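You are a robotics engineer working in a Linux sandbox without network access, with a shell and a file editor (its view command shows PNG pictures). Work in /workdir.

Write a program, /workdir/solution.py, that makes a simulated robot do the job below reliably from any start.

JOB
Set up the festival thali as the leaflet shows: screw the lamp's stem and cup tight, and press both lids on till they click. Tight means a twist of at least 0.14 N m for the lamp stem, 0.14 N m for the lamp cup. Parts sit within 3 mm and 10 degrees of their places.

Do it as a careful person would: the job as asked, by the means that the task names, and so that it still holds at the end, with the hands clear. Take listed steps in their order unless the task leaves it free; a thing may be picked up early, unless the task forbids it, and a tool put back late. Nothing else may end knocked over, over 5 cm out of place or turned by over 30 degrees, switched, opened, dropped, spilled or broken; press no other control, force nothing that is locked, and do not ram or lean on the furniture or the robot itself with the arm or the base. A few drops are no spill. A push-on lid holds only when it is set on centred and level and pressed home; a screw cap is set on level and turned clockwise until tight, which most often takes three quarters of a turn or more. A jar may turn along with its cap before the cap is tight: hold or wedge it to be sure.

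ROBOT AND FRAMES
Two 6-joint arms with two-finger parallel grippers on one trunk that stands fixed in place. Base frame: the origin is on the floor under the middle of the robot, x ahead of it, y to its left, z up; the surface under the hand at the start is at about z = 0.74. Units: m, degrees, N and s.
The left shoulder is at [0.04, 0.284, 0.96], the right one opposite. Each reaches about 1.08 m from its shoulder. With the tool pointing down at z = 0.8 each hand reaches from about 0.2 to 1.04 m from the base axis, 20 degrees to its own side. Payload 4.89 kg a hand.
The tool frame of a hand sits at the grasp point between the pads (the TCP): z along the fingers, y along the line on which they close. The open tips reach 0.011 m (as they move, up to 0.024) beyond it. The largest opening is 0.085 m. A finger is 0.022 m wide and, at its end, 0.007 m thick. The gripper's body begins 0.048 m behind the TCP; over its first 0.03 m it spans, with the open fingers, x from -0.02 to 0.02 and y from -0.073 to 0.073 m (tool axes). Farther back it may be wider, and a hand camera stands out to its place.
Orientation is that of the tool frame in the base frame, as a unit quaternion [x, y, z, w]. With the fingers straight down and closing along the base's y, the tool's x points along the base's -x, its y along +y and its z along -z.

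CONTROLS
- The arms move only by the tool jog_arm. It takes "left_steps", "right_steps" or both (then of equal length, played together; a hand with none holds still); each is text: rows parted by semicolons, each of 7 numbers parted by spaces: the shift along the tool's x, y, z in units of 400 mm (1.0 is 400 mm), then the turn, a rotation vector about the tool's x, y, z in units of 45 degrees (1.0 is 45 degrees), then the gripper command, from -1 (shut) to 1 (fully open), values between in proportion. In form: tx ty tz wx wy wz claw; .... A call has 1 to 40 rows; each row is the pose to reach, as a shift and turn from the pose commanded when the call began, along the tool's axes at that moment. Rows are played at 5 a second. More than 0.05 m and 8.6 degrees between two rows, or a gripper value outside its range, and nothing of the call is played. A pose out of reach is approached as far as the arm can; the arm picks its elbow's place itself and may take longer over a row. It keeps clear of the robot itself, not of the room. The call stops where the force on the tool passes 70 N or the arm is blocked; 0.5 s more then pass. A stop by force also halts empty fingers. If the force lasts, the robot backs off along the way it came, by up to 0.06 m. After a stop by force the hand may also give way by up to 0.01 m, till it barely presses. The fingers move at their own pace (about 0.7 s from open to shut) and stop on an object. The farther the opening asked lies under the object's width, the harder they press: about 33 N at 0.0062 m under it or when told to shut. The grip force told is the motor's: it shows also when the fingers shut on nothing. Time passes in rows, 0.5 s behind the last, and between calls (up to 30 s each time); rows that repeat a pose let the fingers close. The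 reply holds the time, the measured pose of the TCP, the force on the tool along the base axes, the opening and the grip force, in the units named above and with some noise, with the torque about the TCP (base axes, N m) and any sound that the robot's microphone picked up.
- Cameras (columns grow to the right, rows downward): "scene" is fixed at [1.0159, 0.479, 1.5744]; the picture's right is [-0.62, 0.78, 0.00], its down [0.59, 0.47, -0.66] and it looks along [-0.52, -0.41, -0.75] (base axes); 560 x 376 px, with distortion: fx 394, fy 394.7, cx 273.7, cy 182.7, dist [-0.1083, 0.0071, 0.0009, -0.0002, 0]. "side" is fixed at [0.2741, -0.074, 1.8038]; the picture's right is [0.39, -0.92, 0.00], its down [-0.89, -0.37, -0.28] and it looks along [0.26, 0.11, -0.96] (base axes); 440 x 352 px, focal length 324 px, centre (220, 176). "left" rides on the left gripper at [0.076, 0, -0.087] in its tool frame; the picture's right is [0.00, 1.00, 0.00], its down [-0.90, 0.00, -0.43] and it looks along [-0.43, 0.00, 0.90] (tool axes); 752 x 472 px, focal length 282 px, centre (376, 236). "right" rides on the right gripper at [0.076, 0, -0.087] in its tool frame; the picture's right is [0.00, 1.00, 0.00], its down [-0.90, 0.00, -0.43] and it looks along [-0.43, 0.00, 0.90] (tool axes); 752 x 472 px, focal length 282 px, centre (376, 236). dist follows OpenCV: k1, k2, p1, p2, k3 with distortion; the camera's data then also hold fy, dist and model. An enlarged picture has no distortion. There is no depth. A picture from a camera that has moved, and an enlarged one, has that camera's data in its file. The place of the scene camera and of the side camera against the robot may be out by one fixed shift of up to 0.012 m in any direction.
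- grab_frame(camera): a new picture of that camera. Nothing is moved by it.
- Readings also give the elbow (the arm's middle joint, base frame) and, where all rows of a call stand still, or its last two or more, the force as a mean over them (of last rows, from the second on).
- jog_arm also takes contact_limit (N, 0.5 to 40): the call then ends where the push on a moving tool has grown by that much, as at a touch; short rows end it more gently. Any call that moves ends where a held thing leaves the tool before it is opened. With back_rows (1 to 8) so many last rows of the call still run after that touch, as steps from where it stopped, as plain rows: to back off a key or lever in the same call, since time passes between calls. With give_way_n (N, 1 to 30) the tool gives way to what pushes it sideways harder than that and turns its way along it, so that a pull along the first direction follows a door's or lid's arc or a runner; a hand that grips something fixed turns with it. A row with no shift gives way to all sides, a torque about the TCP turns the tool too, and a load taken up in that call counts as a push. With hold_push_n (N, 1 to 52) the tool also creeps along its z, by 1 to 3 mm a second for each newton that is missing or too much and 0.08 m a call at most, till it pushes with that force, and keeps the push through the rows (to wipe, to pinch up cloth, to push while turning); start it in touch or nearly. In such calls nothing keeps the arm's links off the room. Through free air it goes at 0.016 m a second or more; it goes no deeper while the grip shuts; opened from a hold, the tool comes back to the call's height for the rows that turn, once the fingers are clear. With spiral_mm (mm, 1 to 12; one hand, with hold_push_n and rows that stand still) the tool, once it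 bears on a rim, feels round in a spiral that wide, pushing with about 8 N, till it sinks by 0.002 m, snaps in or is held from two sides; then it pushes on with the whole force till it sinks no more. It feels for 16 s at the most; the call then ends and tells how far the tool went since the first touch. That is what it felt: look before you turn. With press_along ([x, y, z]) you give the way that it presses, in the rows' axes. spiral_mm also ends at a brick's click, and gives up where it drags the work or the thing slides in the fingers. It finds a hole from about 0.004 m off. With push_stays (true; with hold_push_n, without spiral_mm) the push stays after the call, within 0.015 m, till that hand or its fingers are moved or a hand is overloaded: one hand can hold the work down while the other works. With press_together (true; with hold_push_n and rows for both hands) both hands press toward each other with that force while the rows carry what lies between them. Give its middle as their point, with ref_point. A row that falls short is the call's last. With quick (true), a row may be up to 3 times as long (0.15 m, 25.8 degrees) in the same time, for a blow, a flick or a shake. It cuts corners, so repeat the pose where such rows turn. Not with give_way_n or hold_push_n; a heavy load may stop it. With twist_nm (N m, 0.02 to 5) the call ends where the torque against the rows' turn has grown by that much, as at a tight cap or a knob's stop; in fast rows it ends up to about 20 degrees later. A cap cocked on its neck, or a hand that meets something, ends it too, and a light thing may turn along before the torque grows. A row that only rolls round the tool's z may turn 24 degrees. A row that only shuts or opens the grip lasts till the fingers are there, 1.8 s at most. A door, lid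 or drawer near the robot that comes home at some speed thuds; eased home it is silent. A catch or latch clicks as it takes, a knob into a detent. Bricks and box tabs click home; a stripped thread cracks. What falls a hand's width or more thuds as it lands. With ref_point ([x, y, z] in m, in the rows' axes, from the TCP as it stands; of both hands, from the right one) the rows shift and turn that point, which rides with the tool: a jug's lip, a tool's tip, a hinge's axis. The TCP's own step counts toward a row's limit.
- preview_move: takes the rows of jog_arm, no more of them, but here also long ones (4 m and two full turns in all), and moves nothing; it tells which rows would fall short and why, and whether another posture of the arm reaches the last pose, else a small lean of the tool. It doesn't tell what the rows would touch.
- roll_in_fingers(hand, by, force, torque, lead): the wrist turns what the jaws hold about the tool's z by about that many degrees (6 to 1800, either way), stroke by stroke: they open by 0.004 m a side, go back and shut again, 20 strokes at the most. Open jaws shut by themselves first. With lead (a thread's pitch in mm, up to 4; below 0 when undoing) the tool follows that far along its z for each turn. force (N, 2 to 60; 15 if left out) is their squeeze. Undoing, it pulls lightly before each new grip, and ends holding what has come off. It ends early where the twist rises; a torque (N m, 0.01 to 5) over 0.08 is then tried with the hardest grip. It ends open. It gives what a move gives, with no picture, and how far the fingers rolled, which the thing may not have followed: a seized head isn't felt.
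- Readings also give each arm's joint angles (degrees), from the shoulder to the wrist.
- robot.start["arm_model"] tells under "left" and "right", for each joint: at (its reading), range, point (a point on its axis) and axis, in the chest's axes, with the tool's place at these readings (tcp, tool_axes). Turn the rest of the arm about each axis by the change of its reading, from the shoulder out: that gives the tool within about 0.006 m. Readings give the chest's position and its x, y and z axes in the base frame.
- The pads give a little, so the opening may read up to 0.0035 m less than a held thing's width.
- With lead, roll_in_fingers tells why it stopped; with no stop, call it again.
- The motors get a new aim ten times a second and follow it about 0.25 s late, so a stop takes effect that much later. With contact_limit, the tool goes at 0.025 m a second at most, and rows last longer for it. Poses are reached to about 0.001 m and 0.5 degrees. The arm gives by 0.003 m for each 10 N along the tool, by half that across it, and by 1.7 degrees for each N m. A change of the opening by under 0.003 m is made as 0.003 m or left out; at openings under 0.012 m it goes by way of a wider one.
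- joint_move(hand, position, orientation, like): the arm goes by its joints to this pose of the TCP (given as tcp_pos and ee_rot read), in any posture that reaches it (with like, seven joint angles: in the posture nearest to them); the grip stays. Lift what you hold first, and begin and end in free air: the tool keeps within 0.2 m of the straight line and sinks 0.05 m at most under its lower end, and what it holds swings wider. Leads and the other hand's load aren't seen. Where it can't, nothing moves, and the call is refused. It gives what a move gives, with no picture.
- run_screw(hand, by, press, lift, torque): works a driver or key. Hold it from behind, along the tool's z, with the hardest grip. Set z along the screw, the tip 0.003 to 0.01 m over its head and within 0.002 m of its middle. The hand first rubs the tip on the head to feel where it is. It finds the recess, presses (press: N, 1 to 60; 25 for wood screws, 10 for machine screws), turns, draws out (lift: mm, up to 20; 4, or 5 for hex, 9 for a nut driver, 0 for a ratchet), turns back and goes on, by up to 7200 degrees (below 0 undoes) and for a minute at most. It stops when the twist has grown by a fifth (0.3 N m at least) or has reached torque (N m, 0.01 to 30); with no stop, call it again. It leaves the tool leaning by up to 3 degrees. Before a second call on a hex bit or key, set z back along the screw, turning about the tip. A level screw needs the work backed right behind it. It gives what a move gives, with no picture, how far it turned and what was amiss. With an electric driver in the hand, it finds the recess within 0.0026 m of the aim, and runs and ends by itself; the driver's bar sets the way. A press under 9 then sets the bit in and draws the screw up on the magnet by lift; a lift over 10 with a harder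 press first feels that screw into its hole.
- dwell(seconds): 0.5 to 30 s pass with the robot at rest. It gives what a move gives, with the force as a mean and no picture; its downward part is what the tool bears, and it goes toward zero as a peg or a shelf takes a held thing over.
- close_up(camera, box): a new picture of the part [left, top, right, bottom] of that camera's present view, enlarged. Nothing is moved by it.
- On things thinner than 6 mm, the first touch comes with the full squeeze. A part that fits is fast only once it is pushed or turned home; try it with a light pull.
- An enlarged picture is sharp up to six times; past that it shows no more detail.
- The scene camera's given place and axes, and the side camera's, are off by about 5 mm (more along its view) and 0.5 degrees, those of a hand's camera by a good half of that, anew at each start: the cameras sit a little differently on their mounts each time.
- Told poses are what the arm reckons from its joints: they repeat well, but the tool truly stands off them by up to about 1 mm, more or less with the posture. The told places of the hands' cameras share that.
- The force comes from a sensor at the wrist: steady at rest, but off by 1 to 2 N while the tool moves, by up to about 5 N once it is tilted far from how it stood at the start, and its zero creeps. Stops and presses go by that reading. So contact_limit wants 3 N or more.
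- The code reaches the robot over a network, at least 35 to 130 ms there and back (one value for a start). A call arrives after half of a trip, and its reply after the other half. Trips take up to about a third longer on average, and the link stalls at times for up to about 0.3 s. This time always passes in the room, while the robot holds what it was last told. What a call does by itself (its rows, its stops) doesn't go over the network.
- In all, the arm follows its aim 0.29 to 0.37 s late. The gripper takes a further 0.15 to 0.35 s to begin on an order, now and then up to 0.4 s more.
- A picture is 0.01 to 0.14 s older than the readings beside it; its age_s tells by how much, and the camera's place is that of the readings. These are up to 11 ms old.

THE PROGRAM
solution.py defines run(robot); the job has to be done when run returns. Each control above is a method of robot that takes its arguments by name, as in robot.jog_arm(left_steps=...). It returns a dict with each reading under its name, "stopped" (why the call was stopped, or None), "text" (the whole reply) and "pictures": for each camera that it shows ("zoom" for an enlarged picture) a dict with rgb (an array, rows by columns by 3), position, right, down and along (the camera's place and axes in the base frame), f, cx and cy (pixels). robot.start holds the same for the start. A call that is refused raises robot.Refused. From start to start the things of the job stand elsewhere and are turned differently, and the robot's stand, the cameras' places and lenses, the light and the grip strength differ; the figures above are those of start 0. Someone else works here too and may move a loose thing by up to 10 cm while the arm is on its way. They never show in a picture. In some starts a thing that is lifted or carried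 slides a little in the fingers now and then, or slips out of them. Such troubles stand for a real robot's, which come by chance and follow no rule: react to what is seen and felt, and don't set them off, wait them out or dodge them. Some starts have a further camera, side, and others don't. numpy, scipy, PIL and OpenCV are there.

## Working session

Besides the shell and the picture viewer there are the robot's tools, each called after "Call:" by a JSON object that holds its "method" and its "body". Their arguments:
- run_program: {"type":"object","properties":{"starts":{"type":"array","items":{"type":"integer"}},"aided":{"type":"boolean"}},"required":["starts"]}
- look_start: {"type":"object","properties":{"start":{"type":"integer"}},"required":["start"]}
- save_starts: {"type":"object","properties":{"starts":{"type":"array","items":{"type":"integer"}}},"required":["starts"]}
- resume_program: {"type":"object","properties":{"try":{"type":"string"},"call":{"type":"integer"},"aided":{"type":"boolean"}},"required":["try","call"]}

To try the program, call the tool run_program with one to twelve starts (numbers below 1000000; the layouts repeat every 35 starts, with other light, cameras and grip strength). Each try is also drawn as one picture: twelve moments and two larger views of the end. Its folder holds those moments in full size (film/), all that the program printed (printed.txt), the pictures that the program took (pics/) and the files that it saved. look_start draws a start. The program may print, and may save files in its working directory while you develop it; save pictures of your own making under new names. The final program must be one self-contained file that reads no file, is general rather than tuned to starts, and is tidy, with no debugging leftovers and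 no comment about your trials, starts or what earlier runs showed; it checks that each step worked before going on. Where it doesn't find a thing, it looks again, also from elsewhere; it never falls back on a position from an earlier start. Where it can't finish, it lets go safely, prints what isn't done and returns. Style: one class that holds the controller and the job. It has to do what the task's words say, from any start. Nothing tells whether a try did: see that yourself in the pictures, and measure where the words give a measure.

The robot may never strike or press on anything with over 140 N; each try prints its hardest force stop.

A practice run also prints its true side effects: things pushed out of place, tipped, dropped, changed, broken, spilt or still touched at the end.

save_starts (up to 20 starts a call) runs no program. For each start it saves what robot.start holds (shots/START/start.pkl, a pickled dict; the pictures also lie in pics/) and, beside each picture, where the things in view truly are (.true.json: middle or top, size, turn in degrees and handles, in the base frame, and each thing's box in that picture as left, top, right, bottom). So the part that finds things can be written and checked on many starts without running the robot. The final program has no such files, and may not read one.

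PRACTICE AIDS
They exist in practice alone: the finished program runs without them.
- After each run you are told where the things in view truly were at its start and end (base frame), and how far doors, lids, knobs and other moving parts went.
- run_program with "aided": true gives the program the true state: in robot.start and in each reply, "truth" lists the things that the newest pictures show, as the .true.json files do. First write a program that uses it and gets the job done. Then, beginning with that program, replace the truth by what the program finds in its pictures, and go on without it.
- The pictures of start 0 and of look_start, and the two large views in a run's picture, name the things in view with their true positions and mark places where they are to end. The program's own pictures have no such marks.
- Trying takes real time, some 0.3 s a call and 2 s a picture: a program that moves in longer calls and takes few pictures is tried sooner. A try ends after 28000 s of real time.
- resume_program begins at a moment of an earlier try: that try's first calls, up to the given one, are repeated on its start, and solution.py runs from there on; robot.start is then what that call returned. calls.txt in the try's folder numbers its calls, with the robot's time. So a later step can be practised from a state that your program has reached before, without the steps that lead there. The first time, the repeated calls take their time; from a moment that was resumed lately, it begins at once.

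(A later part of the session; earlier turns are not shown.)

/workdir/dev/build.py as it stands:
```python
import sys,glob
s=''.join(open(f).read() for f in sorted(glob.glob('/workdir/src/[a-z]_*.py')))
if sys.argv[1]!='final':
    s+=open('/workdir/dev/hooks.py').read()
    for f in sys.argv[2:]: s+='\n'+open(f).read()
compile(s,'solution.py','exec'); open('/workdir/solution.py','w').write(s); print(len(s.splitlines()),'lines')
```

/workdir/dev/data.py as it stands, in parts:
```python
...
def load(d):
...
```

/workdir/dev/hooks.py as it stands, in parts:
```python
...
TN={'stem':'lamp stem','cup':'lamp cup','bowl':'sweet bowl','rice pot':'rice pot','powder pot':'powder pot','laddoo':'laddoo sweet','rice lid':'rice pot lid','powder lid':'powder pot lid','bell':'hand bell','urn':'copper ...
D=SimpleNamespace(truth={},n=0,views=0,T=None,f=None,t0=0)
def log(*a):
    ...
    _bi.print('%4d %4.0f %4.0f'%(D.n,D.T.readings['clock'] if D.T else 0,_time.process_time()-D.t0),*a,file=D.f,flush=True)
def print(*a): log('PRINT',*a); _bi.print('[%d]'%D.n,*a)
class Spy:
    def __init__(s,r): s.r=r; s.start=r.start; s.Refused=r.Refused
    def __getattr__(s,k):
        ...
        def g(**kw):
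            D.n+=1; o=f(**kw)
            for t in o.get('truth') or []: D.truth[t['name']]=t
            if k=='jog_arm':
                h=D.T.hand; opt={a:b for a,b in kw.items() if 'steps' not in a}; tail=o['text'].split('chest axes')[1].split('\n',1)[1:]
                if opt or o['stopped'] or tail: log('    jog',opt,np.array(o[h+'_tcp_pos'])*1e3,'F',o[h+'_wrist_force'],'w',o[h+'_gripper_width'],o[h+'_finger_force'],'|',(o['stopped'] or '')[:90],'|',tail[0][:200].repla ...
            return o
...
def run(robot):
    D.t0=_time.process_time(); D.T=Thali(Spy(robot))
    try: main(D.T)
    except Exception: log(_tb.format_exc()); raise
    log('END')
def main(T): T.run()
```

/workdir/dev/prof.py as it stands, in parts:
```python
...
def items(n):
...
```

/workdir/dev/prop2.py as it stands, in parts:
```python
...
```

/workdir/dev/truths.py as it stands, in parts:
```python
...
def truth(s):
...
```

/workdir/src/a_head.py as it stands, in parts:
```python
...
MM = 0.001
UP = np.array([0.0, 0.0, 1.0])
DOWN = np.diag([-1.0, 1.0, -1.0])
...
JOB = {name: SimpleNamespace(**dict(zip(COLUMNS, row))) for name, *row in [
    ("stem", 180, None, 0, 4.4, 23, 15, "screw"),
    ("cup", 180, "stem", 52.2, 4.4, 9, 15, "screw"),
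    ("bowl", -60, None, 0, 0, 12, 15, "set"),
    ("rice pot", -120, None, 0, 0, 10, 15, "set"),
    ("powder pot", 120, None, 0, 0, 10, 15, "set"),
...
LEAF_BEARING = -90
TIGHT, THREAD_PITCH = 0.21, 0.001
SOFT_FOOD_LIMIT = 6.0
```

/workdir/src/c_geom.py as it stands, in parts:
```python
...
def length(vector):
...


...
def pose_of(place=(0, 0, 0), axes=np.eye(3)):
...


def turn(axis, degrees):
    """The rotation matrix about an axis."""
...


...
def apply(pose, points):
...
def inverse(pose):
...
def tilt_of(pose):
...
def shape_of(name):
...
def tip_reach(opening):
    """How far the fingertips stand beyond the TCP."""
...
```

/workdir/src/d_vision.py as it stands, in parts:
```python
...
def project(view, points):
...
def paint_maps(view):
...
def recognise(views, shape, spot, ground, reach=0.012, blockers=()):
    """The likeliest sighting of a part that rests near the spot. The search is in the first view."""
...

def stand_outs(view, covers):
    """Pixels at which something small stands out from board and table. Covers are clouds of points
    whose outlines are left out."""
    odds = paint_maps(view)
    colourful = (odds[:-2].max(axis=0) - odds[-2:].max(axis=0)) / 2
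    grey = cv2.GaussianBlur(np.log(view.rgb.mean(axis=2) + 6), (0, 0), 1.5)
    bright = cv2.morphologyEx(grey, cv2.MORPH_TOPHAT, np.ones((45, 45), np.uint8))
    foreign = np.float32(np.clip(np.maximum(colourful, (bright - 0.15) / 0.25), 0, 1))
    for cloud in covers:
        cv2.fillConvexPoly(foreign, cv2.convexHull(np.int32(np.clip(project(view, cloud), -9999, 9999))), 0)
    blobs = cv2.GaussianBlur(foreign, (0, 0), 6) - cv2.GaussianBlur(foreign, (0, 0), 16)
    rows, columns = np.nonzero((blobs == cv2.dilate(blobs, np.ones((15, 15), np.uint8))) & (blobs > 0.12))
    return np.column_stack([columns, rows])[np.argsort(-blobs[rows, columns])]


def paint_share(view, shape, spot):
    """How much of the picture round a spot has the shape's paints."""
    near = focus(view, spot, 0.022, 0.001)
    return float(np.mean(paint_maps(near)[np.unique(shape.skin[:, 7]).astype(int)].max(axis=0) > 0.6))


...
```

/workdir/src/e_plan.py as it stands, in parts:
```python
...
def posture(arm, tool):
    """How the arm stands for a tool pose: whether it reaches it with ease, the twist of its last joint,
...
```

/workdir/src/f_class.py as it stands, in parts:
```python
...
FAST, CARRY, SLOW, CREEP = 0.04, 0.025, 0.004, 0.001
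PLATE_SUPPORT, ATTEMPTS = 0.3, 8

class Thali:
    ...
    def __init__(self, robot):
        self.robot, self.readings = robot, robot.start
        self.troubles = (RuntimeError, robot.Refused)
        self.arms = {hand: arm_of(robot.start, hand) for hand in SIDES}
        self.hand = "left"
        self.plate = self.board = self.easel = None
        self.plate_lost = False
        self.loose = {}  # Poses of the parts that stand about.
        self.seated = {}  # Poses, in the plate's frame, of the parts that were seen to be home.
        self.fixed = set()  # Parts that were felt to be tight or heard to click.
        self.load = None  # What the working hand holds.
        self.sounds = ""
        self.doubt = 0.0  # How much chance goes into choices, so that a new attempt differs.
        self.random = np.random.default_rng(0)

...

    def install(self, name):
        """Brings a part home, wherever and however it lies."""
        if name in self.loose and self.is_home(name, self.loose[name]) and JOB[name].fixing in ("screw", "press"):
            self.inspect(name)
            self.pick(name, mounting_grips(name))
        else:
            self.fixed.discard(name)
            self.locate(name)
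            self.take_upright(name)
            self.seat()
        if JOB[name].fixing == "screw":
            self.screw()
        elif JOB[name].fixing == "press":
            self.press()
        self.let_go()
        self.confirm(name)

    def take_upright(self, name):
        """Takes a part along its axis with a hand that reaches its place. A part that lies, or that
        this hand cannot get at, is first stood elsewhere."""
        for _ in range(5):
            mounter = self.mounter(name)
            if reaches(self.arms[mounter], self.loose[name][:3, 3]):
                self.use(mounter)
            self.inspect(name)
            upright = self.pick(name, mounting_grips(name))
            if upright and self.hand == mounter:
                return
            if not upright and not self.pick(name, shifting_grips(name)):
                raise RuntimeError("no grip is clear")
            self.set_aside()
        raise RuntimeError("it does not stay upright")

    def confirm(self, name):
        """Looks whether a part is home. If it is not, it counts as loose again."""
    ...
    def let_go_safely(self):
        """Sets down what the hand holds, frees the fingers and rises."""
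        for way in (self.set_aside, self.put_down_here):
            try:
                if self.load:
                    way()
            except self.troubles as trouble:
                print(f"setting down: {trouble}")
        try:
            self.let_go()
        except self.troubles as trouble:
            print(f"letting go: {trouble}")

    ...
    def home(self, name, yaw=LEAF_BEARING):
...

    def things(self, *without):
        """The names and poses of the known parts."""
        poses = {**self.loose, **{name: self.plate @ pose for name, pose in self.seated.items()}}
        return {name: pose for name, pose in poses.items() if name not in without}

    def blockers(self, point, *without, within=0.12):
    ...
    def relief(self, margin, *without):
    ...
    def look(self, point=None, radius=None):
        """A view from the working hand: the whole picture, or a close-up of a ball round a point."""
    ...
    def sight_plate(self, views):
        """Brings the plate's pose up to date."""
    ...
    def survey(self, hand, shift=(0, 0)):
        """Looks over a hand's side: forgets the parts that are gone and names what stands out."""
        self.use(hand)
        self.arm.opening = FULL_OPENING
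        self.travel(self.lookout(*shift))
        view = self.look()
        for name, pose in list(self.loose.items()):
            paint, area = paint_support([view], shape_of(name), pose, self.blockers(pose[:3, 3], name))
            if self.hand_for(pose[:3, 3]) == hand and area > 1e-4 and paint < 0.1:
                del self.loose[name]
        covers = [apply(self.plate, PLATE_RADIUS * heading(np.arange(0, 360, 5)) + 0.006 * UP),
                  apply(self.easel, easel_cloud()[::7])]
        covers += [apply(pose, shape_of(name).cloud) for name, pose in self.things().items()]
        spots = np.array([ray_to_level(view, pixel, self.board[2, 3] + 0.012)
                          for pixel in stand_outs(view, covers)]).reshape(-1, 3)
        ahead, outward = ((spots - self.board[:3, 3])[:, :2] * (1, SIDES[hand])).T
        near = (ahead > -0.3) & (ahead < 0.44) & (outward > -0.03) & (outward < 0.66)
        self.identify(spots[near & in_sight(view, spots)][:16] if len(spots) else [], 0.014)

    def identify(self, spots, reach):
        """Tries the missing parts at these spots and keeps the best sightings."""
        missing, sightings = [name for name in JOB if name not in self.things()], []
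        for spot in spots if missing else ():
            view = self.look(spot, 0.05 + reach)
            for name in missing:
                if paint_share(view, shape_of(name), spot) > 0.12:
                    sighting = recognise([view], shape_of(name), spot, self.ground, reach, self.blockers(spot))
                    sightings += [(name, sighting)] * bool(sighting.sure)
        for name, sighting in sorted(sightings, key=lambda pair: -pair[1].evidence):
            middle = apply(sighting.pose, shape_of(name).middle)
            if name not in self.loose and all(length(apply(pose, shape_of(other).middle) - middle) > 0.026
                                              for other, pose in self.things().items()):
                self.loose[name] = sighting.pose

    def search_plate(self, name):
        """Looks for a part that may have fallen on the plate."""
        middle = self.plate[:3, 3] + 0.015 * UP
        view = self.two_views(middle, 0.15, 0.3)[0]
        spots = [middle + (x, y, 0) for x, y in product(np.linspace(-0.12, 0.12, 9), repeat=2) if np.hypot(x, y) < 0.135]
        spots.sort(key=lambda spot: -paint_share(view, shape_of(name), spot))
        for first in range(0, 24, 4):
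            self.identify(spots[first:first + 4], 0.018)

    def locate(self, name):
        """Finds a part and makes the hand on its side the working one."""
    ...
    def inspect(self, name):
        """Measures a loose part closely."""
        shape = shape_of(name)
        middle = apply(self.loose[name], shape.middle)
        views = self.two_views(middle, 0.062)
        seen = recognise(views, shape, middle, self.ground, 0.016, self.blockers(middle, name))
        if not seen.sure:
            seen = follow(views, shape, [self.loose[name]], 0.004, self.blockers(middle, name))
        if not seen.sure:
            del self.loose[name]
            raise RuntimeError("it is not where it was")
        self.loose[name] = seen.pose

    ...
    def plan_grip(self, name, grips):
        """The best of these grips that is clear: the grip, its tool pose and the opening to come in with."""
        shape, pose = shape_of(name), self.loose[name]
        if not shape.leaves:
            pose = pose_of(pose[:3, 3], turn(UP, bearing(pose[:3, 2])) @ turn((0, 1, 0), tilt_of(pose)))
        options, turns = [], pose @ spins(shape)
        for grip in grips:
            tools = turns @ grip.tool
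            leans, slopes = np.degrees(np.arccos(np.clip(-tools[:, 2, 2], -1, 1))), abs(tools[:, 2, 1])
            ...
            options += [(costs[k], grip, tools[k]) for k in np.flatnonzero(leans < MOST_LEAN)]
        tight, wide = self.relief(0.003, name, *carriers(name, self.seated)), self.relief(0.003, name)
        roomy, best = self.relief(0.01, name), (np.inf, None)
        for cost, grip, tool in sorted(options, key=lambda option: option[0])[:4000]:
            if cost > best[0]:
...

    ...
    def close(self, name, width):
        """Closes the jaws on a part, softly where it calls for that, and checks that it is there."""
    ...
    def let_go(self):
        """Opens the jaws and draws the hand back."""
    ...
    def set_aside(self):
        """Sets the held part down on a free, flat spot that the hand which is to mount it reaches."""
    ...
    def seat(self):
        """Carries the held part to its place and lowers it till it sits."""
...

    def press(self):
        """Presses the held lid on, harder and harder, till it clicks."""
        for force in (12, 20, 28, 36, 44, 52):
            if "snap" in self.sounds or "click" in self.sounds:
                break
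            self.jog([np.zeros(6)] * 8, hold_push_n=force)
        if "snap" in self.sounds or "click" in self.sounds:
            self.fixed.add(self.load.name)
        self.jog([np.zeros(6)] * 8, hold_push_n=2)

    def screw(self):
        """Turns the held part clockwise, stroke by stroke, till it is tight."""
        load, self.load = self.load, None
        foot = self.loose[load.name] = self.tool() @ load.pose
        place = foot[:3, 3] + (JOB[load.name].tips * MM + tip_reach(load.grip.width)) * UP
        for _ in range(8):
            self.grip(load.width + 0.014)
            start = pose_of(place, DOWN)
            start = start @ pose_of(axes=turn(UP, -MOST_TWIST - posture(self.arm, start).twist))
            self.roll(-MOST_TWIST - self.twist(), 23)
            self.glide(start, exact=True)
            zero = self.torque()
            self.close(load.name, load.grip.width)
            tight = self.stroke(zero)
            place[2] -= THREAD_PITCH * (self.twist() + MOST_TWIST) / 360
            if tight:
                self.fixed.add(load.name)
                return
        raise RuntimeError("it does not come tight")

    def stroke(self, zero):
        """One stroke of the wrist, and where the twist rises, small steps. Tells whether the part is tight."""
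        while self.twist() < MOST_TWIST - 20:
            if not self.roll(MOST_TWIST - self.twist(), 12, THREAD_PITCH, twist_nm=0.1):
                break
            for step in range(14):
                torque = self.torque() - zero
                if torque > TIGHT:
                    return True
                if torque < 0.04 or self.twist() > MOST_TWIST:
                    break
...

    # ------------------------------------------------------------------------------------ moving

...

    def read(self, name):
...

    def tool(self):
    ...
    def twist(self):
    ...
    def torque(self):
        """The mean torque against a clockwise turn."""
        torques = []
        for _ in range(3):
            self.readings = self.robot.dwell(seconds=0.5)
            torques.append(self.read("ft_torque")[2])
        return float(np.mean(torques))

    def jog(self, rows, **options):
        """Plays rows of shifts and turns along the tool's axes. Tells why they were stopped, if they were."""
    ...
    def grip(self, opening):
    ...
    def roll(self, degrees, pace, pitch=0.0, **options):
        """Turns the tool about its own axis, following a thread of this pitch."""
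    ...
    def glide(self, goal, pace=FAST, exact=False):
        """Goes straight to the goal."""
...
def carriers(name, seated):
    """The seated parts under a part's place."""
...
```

View /tmp/m.png

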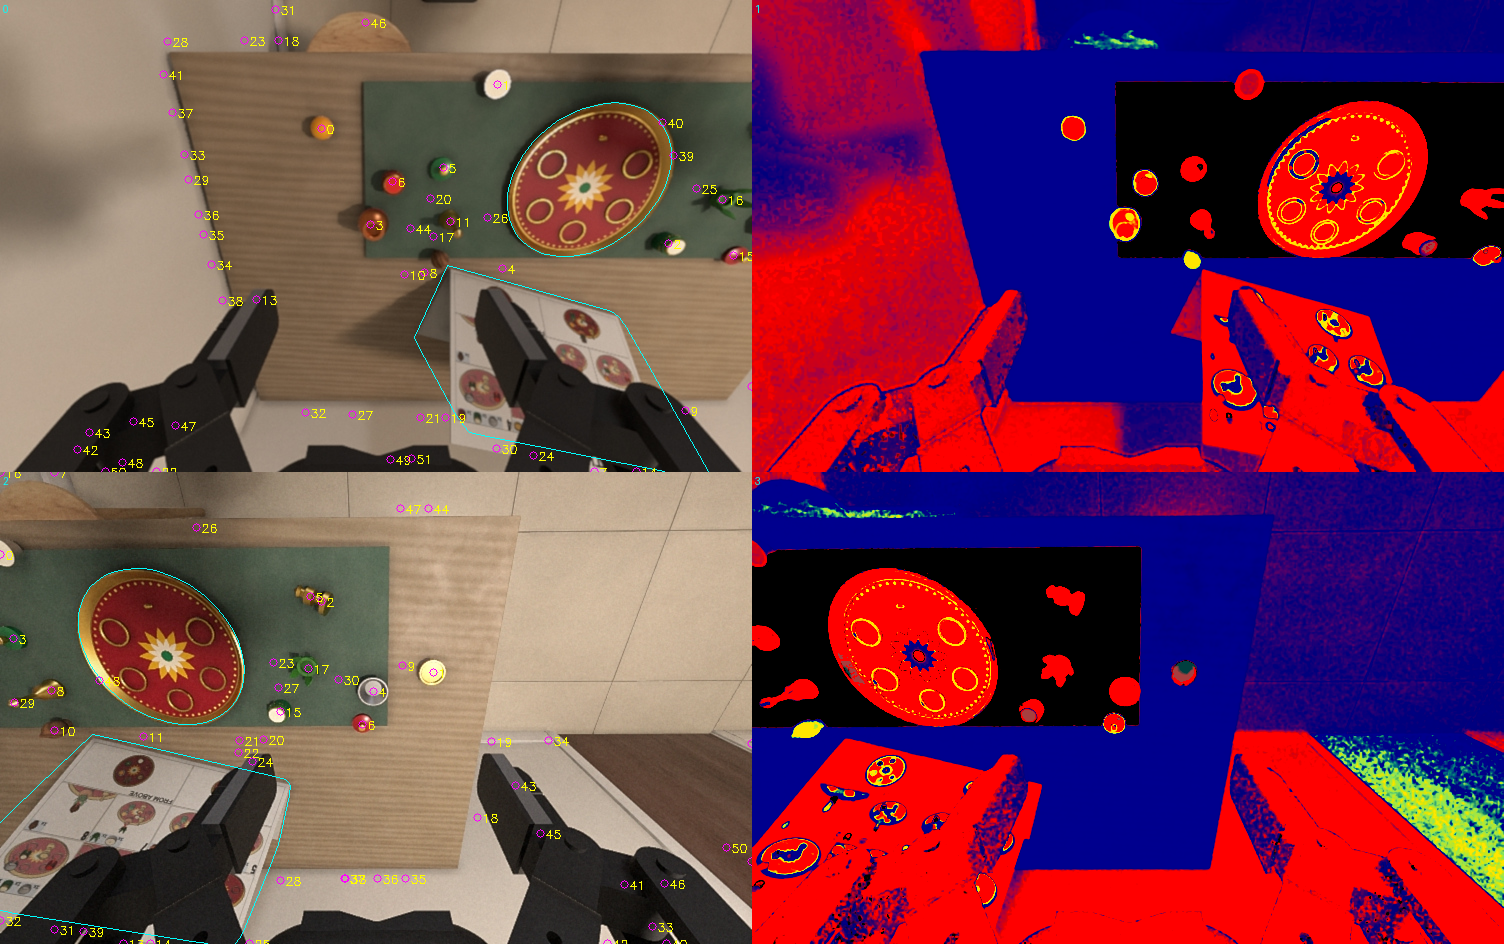

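```bash
cd /workdir && python3 - <<'E'
import re
def sub(path, old, new, count=1):
    s=open(path).read(); assert s.count(old)>=1, (path, old[:60]); open(path,'w').write(s.replace(old,new,count))
F='src/f_class.py'; V='src/d_vision.py'; A='src/a_head.py'
s=open(V).read()
a=s.index('def stand_outs'); b=s.index('def paint_share')
s=s[:a]+'''def stand_outs(view, covers):
    """Pixels at which something small stands out from board and table: first by its colour, then by
    its brightness. Covers are clouds of points whose outlines are left out."""
    odds, pixels = paint_maps(view), []
    colourful = (odds[:-2].max(axis=0) - odds[-2:].max(axis=0)) / 2
    grey = cv2.GaussianBlur(np.log(view.rgb.mean(axis=2) + 6), (0, 0), 1.5)
    bright = (cv2.morphologyEx(grey, cv2.MORPH_TOPHAT, np.ones((45, 45), np.uint8)) - 0.25) / 0.25
    for measure in (colourful, bright):
        foreign = np.float32(np.clip(measure, 0, 1))
        for cloud in covers:
            cv2.fillConvexPoly(foreign, cv2.convexHull(np.int32(np.clip(project(view, cloud), -9999, 9999))), 0)
        blobs = cv2.GaussianBlur(foreign, (0, 0), 6) - cv2.GaussianBlur(foreign, (0, 0), 16)
        rows, columns = np.nonzero((blobs == cv2.dilate(blobs, np.ones((15, 15), np.uint8))) & (blobs > 0.12))
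        for pixel in np.column_stack([columns, rows])[np.argsort(-blobs[rows, columns])]:
            if all(length(pixel - other) > 7 for other in pixels):
                pixels.append(pixel)
    return pixels


'''+s[b:]
open(V,'w').write(s)

sub(A,'TIGHT, THREAD_PITCH = 0.21, 0.001\nSOFT_FOOD_LIMIT = 6.0\n','LEAST_TORQUE, GOOD_TORQUE, THREAD_PITCH = 0.14, 0.21, 0.001\n')

s=open(F).read()
a=s.index('    def install(self'); b=s.index('    def take_upright')
s=s[:a]+'''    def install(self, name):
        """Brings a part home, wherever and however it lies."""
        self.locate(name)
        self.take_upright(name)
        if length((self.tool() - self.plate)[:2, 3]) < PLATE_RADIUS:
            self.sight_plate([self.look()])
        if not self.load_may_be_fast():
            self.fixed.discard(name)
            self.seat()
        if JOB[name].fixing == "screw":
            self.screw()
        elif JOB[name].fixing == "press":
            self.press()
        self.let_go()
        self.confirm(name)

'''+s[b:]
a=s.index('    def press(self'); b=s.index('    # ------------------------------------------------------------------------------------ moving')
s=s[:a]+'''    def press(self):
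        """Presses the held lid on, harder and harder, till it clicks."""
        name = self.load.name
        for force in (2, 12, 20, 28, 36, 44, 52):
            self.jog([np.zeros(6)] * 8, hold_push_n=force)
            if "snap" in self.sounds or "click" in self.sounds:
                self.fixed.add(name)
            if name in self.fixed:
                break
        self.jog([np.zeros(6)] * 8, hold_push_n=2)
        if name not in self.fixed:
            self.set_aside()
            raise RuntimeError("it does not click")

    def screw(self):
        """Turns the held part clockwise, stroke by stroke, till it is tight."""
        load, self.load = self.load, None
        foot = self.loose[load.name] = self.tool() @ load.pose
        place = foot[:3, 3] + (JOB[load.name].tips * MM + tip_reach(load.grip.width)) * UP
        zeros = []
        for _ in range(9):
            self.grip(load.width + 0.014)
            start = pose_of(place, DOWN)
            start = start @ pose_of(axes=turn(UP, -MOST_TWIST - posture(self.arm, start).twist))
            self.roll(-MOST_TWIST - self.twist(), 23)
            self.glide(start, exact=True)
            zeros.append(self.torque())
            self.close(load.name, load.grip.width)
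            if self.roll(2 * MOST_TWIST - 40, 12, THREAD_PITCH, twist_nm=0.1) and self.tighten(np.mean(zeros)):
                self.fixed.add(load.name)
                return
            place[2] -= THREAD_PITCH * (self.twist() + MOST_TWIST) / 360
        load.pose = inverse(self.tool()) @ self.loose.pop(load.name)
        self.load = load
        self.set_aside()
        raise RuntimeError("the thread does not take")

    def tighten(self, zero):
        """Turns on in small steps, and at last bears down to hold the plate. Tells whether the torque
        shows the part to be tight."""
        torques = []
        for step in range(12):
            self.roll(3, 3, **({"hold_push_n": 10} if step > 6 else {}))
            torques.append(self.torque() - zero)
            if step and not 0.04 < np.mean(torques[-2:]) < GOOD_TORQUE:
                break
        return np.mean(torques[-2:]) > LEAST_TORQUE + 0.025

'''+s[b:]
open(F,'w').write(s)
sub(F,'''        """The mean torque against a clockwise turn."""
        torques = []
        for _ in range(3):
            self.readings = self.robot.dwell(seconds=0.5)
            torques.append(self.read("ft_torque")[2])
        return float(np.mean(torques))
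''','''        """The torque against a clockwise turn, as the mean of the last reading and a new one."""
        last = self.read("ft_torque")[2]
        self.readings = self.robot.dwell(seconds=0.5)
        return (last + self.read("ft_torque")[2]) / 2
''')
sub(F,'''                if self.load:
                    way()''','''                if self.load and not self.load_may_be_fast():
                    way()''')
sub(F,'''    def things(self, *without):''','''    def load_may_be_fast(self):
        """Whether the held part stands on its thread or its pot, so that it must not be lifted."""
        job, miss = JOB[self.load.name], inverse(self.home(self.load.name)) @ self.tool() @ self.load.pose
        return (job.fixing in ("screw", "press") and length(miss[:2, 3]) < 0.005 and tilt_of(miss) < 8
                and miss[2, 3] < job.short * MM + 0.002)

    def things(self, *without):''')
sub(F,'''        self.fixed = set()''','''        self.evidence = {}  # How well each loose part was recognised.
        self.fixed = set()''')
sub(F,'(ahead > -0.3) & (ahead < 0.44) & (outward > -0.03) & (outward < 0.66)','(ahead > -0.28) & (ahead < 0.42) & (outward > -0.03) & (outward < 0.6)')
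s=open(F).read()
a=s.index('    def identify(self'); b=s.index('    def search_plate')
s=s[:a]+'''    def identify(self, spots, reach):
        """Tries the missing and the doubtful parts at these spots and keeps the best sightings."""
        known = {name: self.evidence[name] if name in self.loose else 0 for name in JOB if name not in self.seated}
        wanted, sightings = [name for name in known if known[name] < CONVINCING], []
        for spot in spots if wanted else ():
            view = self.look(spot, 0.05 + reach)
            for name in wanted:
                if paint_share(view, shape_of(name), spot) > 0.12:
                    sighting = recognise([view], shape_of(name), spot, self.ground, reach, self.blockers(spot))
                    sightings += [(name, sighting)] * bool(sighting.sure)
        for name, sighting in sorted(sightings, key=lambda pair: -pair[1].evidence):
            middle = apply(sighting.pose, shape_of(name).middle)
            free = all(length(apply(pose, shape_of(other).middle) - middle) > 0.026
                       for other, pose in self.things(name).items())
            if free and sighting.evidence > known[name]:
                self.loose[name] = sighting.pose
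                known[name] = self.evidence[name] = sighting.evidence

'''+s[b:]
open(F,'w').write(s)
sub(F,'PLATE_SUPPORT, ATTEMPTS = 0.3, 8','PLATE_SUPPORT, CONVINCING, ATTEMPTS = 0.3, 1.0, 8')
sub(F,'''            raise RuntimeError("it is not where it was")
        self.loose[name] = seen.pose''','''            raise RuntimeError("it is not where it was")
        self.loose[name], self.evidence[name] = seen.pose, CONVINCING''')
sub(F,'''        tight, wide = self.relief(0.003, name, *carriers(name, self.seated)), self.relief(0.003, name)
''','''        tight = self.relief(0.003, name, *carriers(name, self.seated))
''')
H='dev/hooks.py'
sub(H,"D=SimpleNamespace(truth={},n=0,views=0,T=None,f=None,t0=0)","D=SimpleNamespace(truth={},n=0,views=0,T=None,f=None,t0=0,maxcalls=1500,maxprints=8,prints=0)\nclass Abort(Exception): pass")
sub(H,"def print(*a): log('PRINT',*a); _bi.print('[%d]'%D.n,*a)","""def print(*a):
    log('PRINT',*a); _bi.print('[%d]'%D.n,*a); D.prints+=1
    if D.prints>D.maxprints: raise Abort('too many troubles')""")
sub(H,"            D.n+=1; o=f(**kw)","            if D.n>D.maxcalls: raise Abort('too many calls')\n            D.n+=1; o=f(**kw)")
sub(H,"    try: main(D.T)\n","    try: main(D.T)\n    except Abort as e: log('ABORT',e); _bi.print('ABORT',e)\n")
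E
python3 dev/build.py dev; cd dev; python3 prop2.py 015 32 15; python3 - <<'E'
from truths import *
import numpy as np
r=[]
for s in range(35):
    T=truth(s); b=T['green project board']['centre']
    for n,t in T.items():
        if n not in('green project board','thali leaflet','thali plate'): r.append((t['centre'][0]-b[0],abs(t['centre'][1]-b[1])))
r=np.array(r); print(r.min(0),r.max(0))
E
```

```text
1855 lines
[82.74815 90.89136 72.7179 ]
[79.055954 88.30832  71.41948 ]
[-0.186  0.005] [0.261 0.516]
```

View /tmp/m.png

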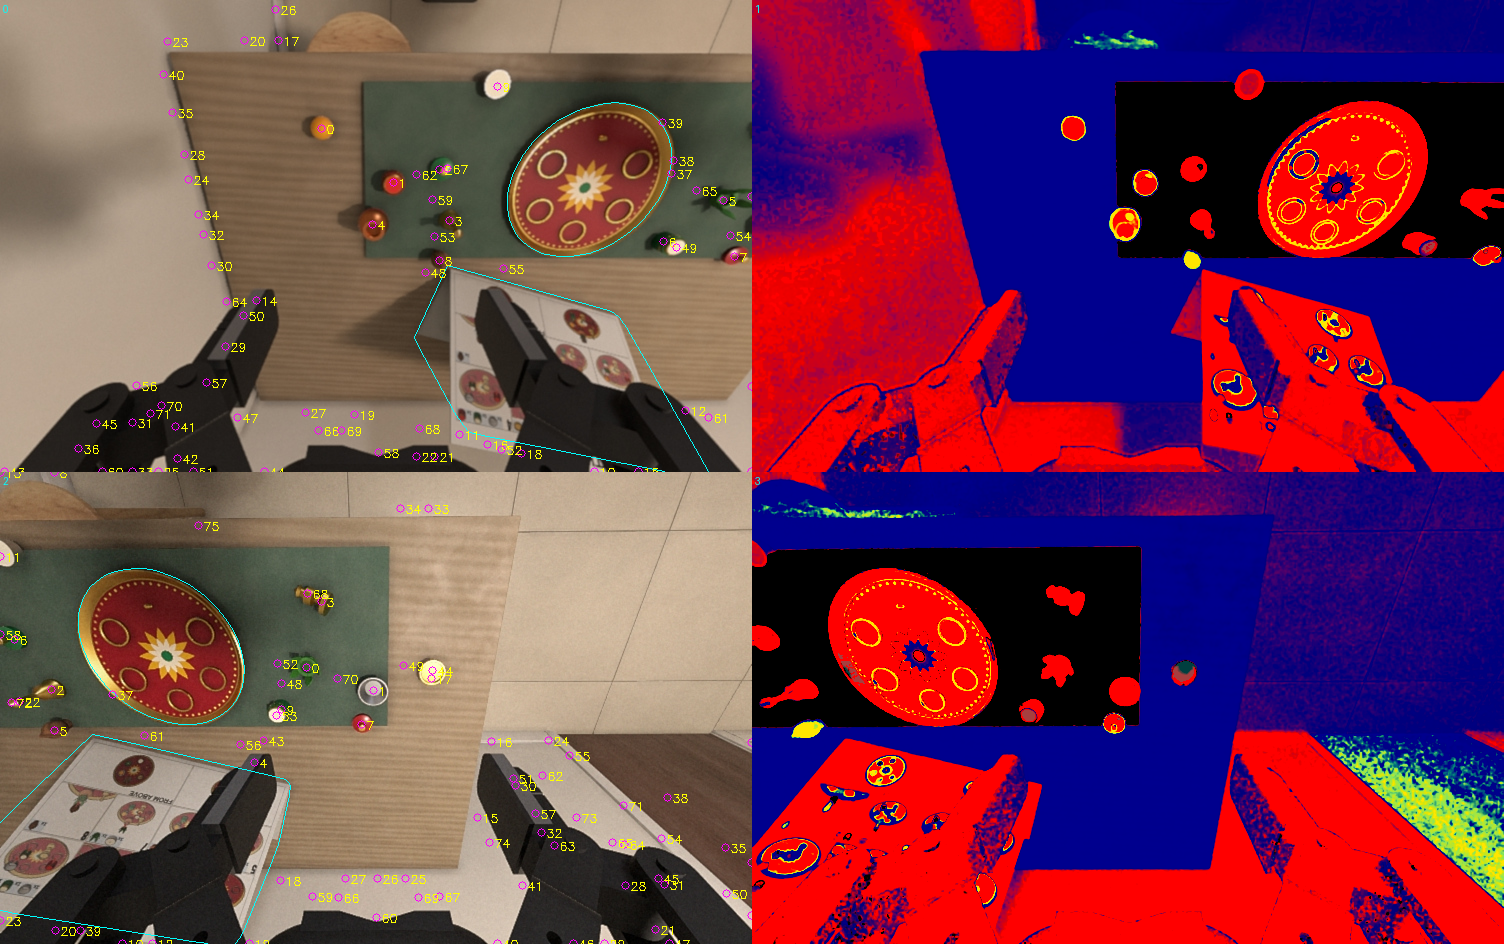

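Call:
{"method": "run_program", "body": {"starts": [56,37,38,44], "aided": true}}

```text
start 56: the program ran to its end; ended at 995 s after 627 calls; force stops 0; side effects: thali sweet is still touched; picture: runs/018_start56/film.png
truly, at the start (base frame, m): tea light middle [0.52, -0.074, 0.757], turned 26.0 degrees; powder pot middle [0.673, -0.23, 0.765], turned -67.0 degrees; rice pot middle [0.793, 0.31, 0.765], turned -45.0 degrees; copper urn middle [0.747, -0.264, 0.778], turned 164.0 degrees; leaf crown middle [0.7, 0.376, 0.771], turned 150.0 degrees; model coconut middle [0.825, -0.134, 0.775], turned -99.0 degrees; hand bell middle [0.748, -0.12, 0.787], turned -133.0 degrees; sweet bowl middle [0.75, 0.492, 0.76], turned 58.0 degrees; laddoo sweet middle [0.584, -0.349, 0.758], turned -6.0 degrees; lamp stem middle [0.586, 0.394, 0.764], turned -113.0 degrees; lamp cup middle [0.718, 0.601, 0.75], turned 68.0 degrees; powder pot lid middle [0.825, 0.469, 0.762], turned -96.0 degrees; rice pot lid middle [0.651, -0.144, 0.762], turned -160.0 degrees; thali plate middle [0.685, 0.12, 0.757], turned -90.0 degrees; green project board middle [0.675, 0.12, 0.744], turned -90.0 degrees
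truly, at the end (base frame, m): tea light middle [0.52, -0.074, 0.757], turned 26.0 degrees; powder pot middle [0.641, 0.194, 0.77], turned -28.0 degrees; rice pot middle [0.641, 0.044, 0.77], turned 25.0 degrees; copper urn middle [0.747, -0.264, 0.778], turned 164.0 degrees; leaf crown middle [0.701, 0.376, 0.771], turned 150.0 degrees; model coconut middle [0.825, -0.134, 0.775], turned -99.0 degrees; hand bell middle [0.748, -0.12, 0.787], turned -133.0 degrees; sweet bowl middle [0.728, 0.044, 0.765], turned 41.0 degrees; laddoo sweet middle [0.729, 0.044, 0.81], turned 52.0 degrees; lamp stem middle [0.598, 0.119, 0.784], turned 44.0 degrees; lamp cup middle [0.598, 0.119, 0.816], turned 64.0 degrees; powder pot lid middle [0.825, 0.469, 0.762], turned -96.0 degrees; rice pot lid middle [0.651, -0.144, 0.762], turned -160.0 degrees; thali plate middle [0.684, 0.119, 0.757], turned -90.0 degrees; green project board middle [0.675, 0.12, 0.744], turned -90.0 degrees; thali leaflet middle [1.018, 0.069, 0.873], turned -108.0 degrees
[299] install rice pot: it is not seen clearly in the fingers
[328] install rice pot: it is not seen clearly in the fingers
[356] install rice pot: it is not seen clearly in the fingers
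[452] install laddoo: it has slid in the fingers
[482] install laddoo: it has slid in the fingers
[521] install laddoo: it has slid in the fingers
[558] install laddoo: it slipped out of the fingers
[586] install laddoo: it has slid in the fingers
[627] install laddoo: it has slid in the fingers
ABORT too many troubles

start 37: the program ran to its end; ended at 627 s after 542 calls; force stops 0; side effects: none; picture: runs/018_start37/film.png
truly, at the start (base frame, m): tea light middle [0.377, -0.43, 0.748], turned -114.0 degrees; powder pot middle [0.528, -0.265, 0.765], turned -123.0 degrees; rice pot middle [0.35, 0.414, 0.761], turned -99.0 degrees; copper urn middle [0.707, -0.248, 0.773], turned -100.0 degrees; leaf crown middle [0.343, 0.344, 0.762], turned -94.0 degrees; model coconut middle [0.541, -0.187, 0.775], turned -116.0 degrees; hand bell middle [0.61, -0.353, 0.787], turned 78.0 degrees; sweet bowl middle [0.441, 0.226, 0.76], turned 63.0 degrees; laddoo sweet middle [0.43, -0.305, 0.767], turned 139.0 degrees; lamp stem middle [0.447, 0.296, 0.764], turned -171.0 degrees; lamp cup middle [0.525, 0.305, 0.758], turned -90.0 degrees; powder pot lid middle [0.636, 0.335, 0.762], turned -93.0 degrees; rice pot lid middle [0.638, -0.157, 0.762], turned -4.0 degrees; thali plate middle [0.535, 0.02, 0.757], turned -90.0 degrees; green project board middle [0.525, 0.02, 0.744], turned -90.0 degrees; thali leaflet middle [0.868, 0.051, 0.873], turned -91.0 degrees
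truly, at the end (base frame, m): tea light middle [0.377, -0.43, 0.748], turned -114.0 degrees; powder pot middle [0.528, -0.265, 0.765], turned -123.0 degrees; rice pot middle [0.35, 0.414, 0.761], turned -99.0 degrees; copper urn middle [0.707, -0.248, 0.773], turned -100.0 degrees; leaf crown middle [0.343, 0.344, 0.762], turned -94.0 degrees; model coconut middle [0.541, -0.187, 0.775], turned -116.0 degrees; hand bell middle [0.61, -0.353, 0.787], turned 78.0 degrees; sweet bowl middle [0.441, 0.226, 0.76], turned 63.0 degrees; laddoo sweet middle [0.43, -0.305, 0.767], turned 139.0 degrees; lamp stem middle [0.448, 0.02, 0.784], turned 6.0 degrees; lamp cup middle [0.525, 0.304, 0.758], turned -92.0 degrees; powder pot lid middle [0.636, 0.335, 0.762], turned -93.0 degrees; rice pot lid middle [0.638, -0.157, 0.762], turned -4.0 degrees; thali plate middle [0.534, 0.02, 0.757], turned -90.0 degrees; green project board middle [0.525, 0.02, 0.744], turned -90.0 degrees; thali leaflet middle [0.868, 0.051, 0.873], turned -91.0 degrees
[88] install stem: it is not seen clearly in the fingers
[182] install cup: no grip is clear
[190] install cup: it is not where it was
[264] install cup: it has moved
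[277] install cup: it has moved
[295] install cup: it slipped out of the fingers
[381] install cup: it is not where it was
[460] install cup: it is not where it was
[542] install cup: it is not where it was
ABORT too many troubles

start 38: the program ran to its end; ended at 1170 s after 801 calls; force stops 0; side effects: none; picture: runs/018_start38/film.png
truly, at the start (base frame, m): tea light middle [0.455, -0.238, 0.754], turned 138.0 degrees; powder pot middle [0.587, -0.248, 0.765], turned -7.0 degrees; rice pot middle [0.603, 0.478, 0.763], turned -9.0 degrees; copper urn middle [0.525, -0.372, 0.769], turned 28.0 degrees; leaf crown middle [0.5, 0.44, 0.771], turned 60.0 degrees; model coconut middle [0.831, -0.268, 0.757], turned 89.0 degrees; hand bell middle [0.707, -0.396, 0.778], turned -3.0 degrees; sweet bowl middle [0.625, 0.27, 0.76], turned -90.0 degrees; laddoo sweet middle [0.66, -0.164, 0.767], turned 162.0 degrees; lamp stem middle [0.697, 0.282, 0.764], turned -31.0 degrees; lamp cup middle [0.712, 0.379, 0.758], turned 118.0 degrees; powder pot lid middle [0.722, 0.458, 0.762], turned -42.0 degrees; rice pot lid middle [0.451, -0.095, 0.758], turned 84.0 degrees; thali plate middle [0.635, 0.07, 0.757], turned -90.0 degrees; green project board middle [0.625, 0.07, 0.744], turned -90.0 degrees; thali leaflet middle [0.938, 0.007, 0.873], turned -80.0 degrees
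truly, at the end (base frame, m): tea light middle [0.453, -0.238, 0.753], turned 139.0 degrees; powder pot middle [0.591, 0.145, 0.77], turned 33.0 degrees; rice pot middle [0.591, -0.005, 0.77], turned -122.0 degrees; copper urn middle [0.525, -0.372, 0.769], turned 28.0 degrees; leaf crown middle [0.5, 0.441, 0.771], turned 60.0 degrees; model coconut middle [0.831, -0.268, 0.757], turned 89.0 degrees; hand bell middle [0.707, -0.396, 0.778], turned -3.0 degrees; sweet bowl middle [0.676, -0.005, 0.765], turned -119.0 degrees; laddoo sweet middle [0.631, -0.171, 0.767], turned 80.0 degrees; lamp stem middle [0.547, 0.07, 0.784], turned -131.0 degrees; lamp cup middle [0.547, 0.07, 0.816], turned 110.0 degrees; powder pot lid middle [0.722, 0.458, 0.762], turned -42.0 degrees; rice pot lid middle [0.45, -0.095, 0.758], turned 83.0 degrees; thali plate middle [0.633, 0.07, 0.757], turned -90.0 degrees; thali leaflet middle [0.938, 0.007, 0.873], turned -80.0 degrees; green project board middle [0.625, 0.07, 0.744], turned -90.0 degrees
[416] install laddoo: it has slid in the fingers
[458] install laddoo: it has slid in the fingers
[533] install laddoo: it has slid in the fingers
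[575] install laddoo: it has slid in the fingers
[616] install laddoo: it slipped out of the fingers
[652] install laddoo: it has slid in the fingers
[697] install laddoo: it has slid in the fingers
[791] install laddoo: it has slid in the fingers
[801] Giving up: 8 attempts failed
ABORT too many troubles

start 44: the program ran to its end; ended at 1179 s after 856 calls; force stops 0; side effects: none; picture: runs/018_start44/film.png
truly, at the start (base frame, m): tea light middle [0.674, -0.445, 0.753], turned -25.0 degrees; powder pot middle [0.509, -0.303, 0.765], turned 66.0 degrees; rice pot middle [0.774, 0.223, 0.765], turned -55.0 degrees; copper urn middle [0.536, -0.396, 0.778], turned -42.0 degrees; leaf crown middle [0.73, 0.34, 0.771], turned 118.0 degrees; model coconut middle [0.552, -0.236, 0.775], turned -25.0 degrees; hand bell middle [0.623, -0.224, 0.787], turned -4.0 degrees; sweet bowl middle [0.47, 0.366, 0.76], turned -97.0 degrees; laddoo sweet middle [0.835, -0.32, 0.758], turned -90.0 degrees; lamp stem middle [0.539, 0.393, 0.755], turned -159.0 degrees; lamp cup middle [0.598, 0.177, 0.758], turned -177.0 degrees; powder pot lid middle [0.533, 0.281, 0.762], turned 8.0 degrees; rice pot lid middle [0.529, -0.51, 0.753], turned 167.0 degrees; thali plate middle [0.635, -0.03, 0.757], turned -90.0 degrees; green project board middle [0.625, -0.03, 0.744], turned -90.0 degrees; thali leaflet middle [0.946, -0.033, 0.873], turned -95.0 degrees
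truly, at the end (base frame, m): tea light middle [0.674, -0.446, 0.753], turned -25.0 degrees; powder pot middle [0.588, 0.044, 0.77], turned 94.0 degrees; rice pot middle [0.591, -0.106, 0.77], turned -82.0 degrees; copper urn middle [0.536, -0.396, 0.778], turned -42.0 degrees; leaf crown middle [0.73, 0.34, 0.771], turned 118.0 degrees; model coconut middle [0.552, -0.236, 0.775], turned -25.0 degrees; hand bell middle [0.623, -0.224, 0.787], turned -4.0 degrees; sweet bowl middle [0.677, -0.103, 0.765], turned -127.0 degrees; laddoo sweet middle [0.676, -0.102, 0.781], turned 124.0 degrees; lamp stem middle [0.546, -0.032, 0.784], turned 98.0 degrees; lamp cup middle [0.546, -0.032, 0.816], turned -145.0 degrees; powder pot lid middle [0.533, 0.281, 0.762], turned 8.0 degrees; rice pot lid middle [0.529, -0.51, 0.753], turned 167.0 degrees
[462] install laddoo: it has slid in the fingers
[504] install laddoo: it has slid in the fingers
[543] install laddoo: it has slid in the fingers
[583] install laddoo: it has slid in the fingers
[612] install laddoo: it has slid in the fingers
[643] install laddoo: it has slid in the fingers
[683] install laddoo: it slipped out of the fingers
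[856] install laddoo: it is not found
[856] Giving up: 8 attempts failed
ABORT too many troubles
```

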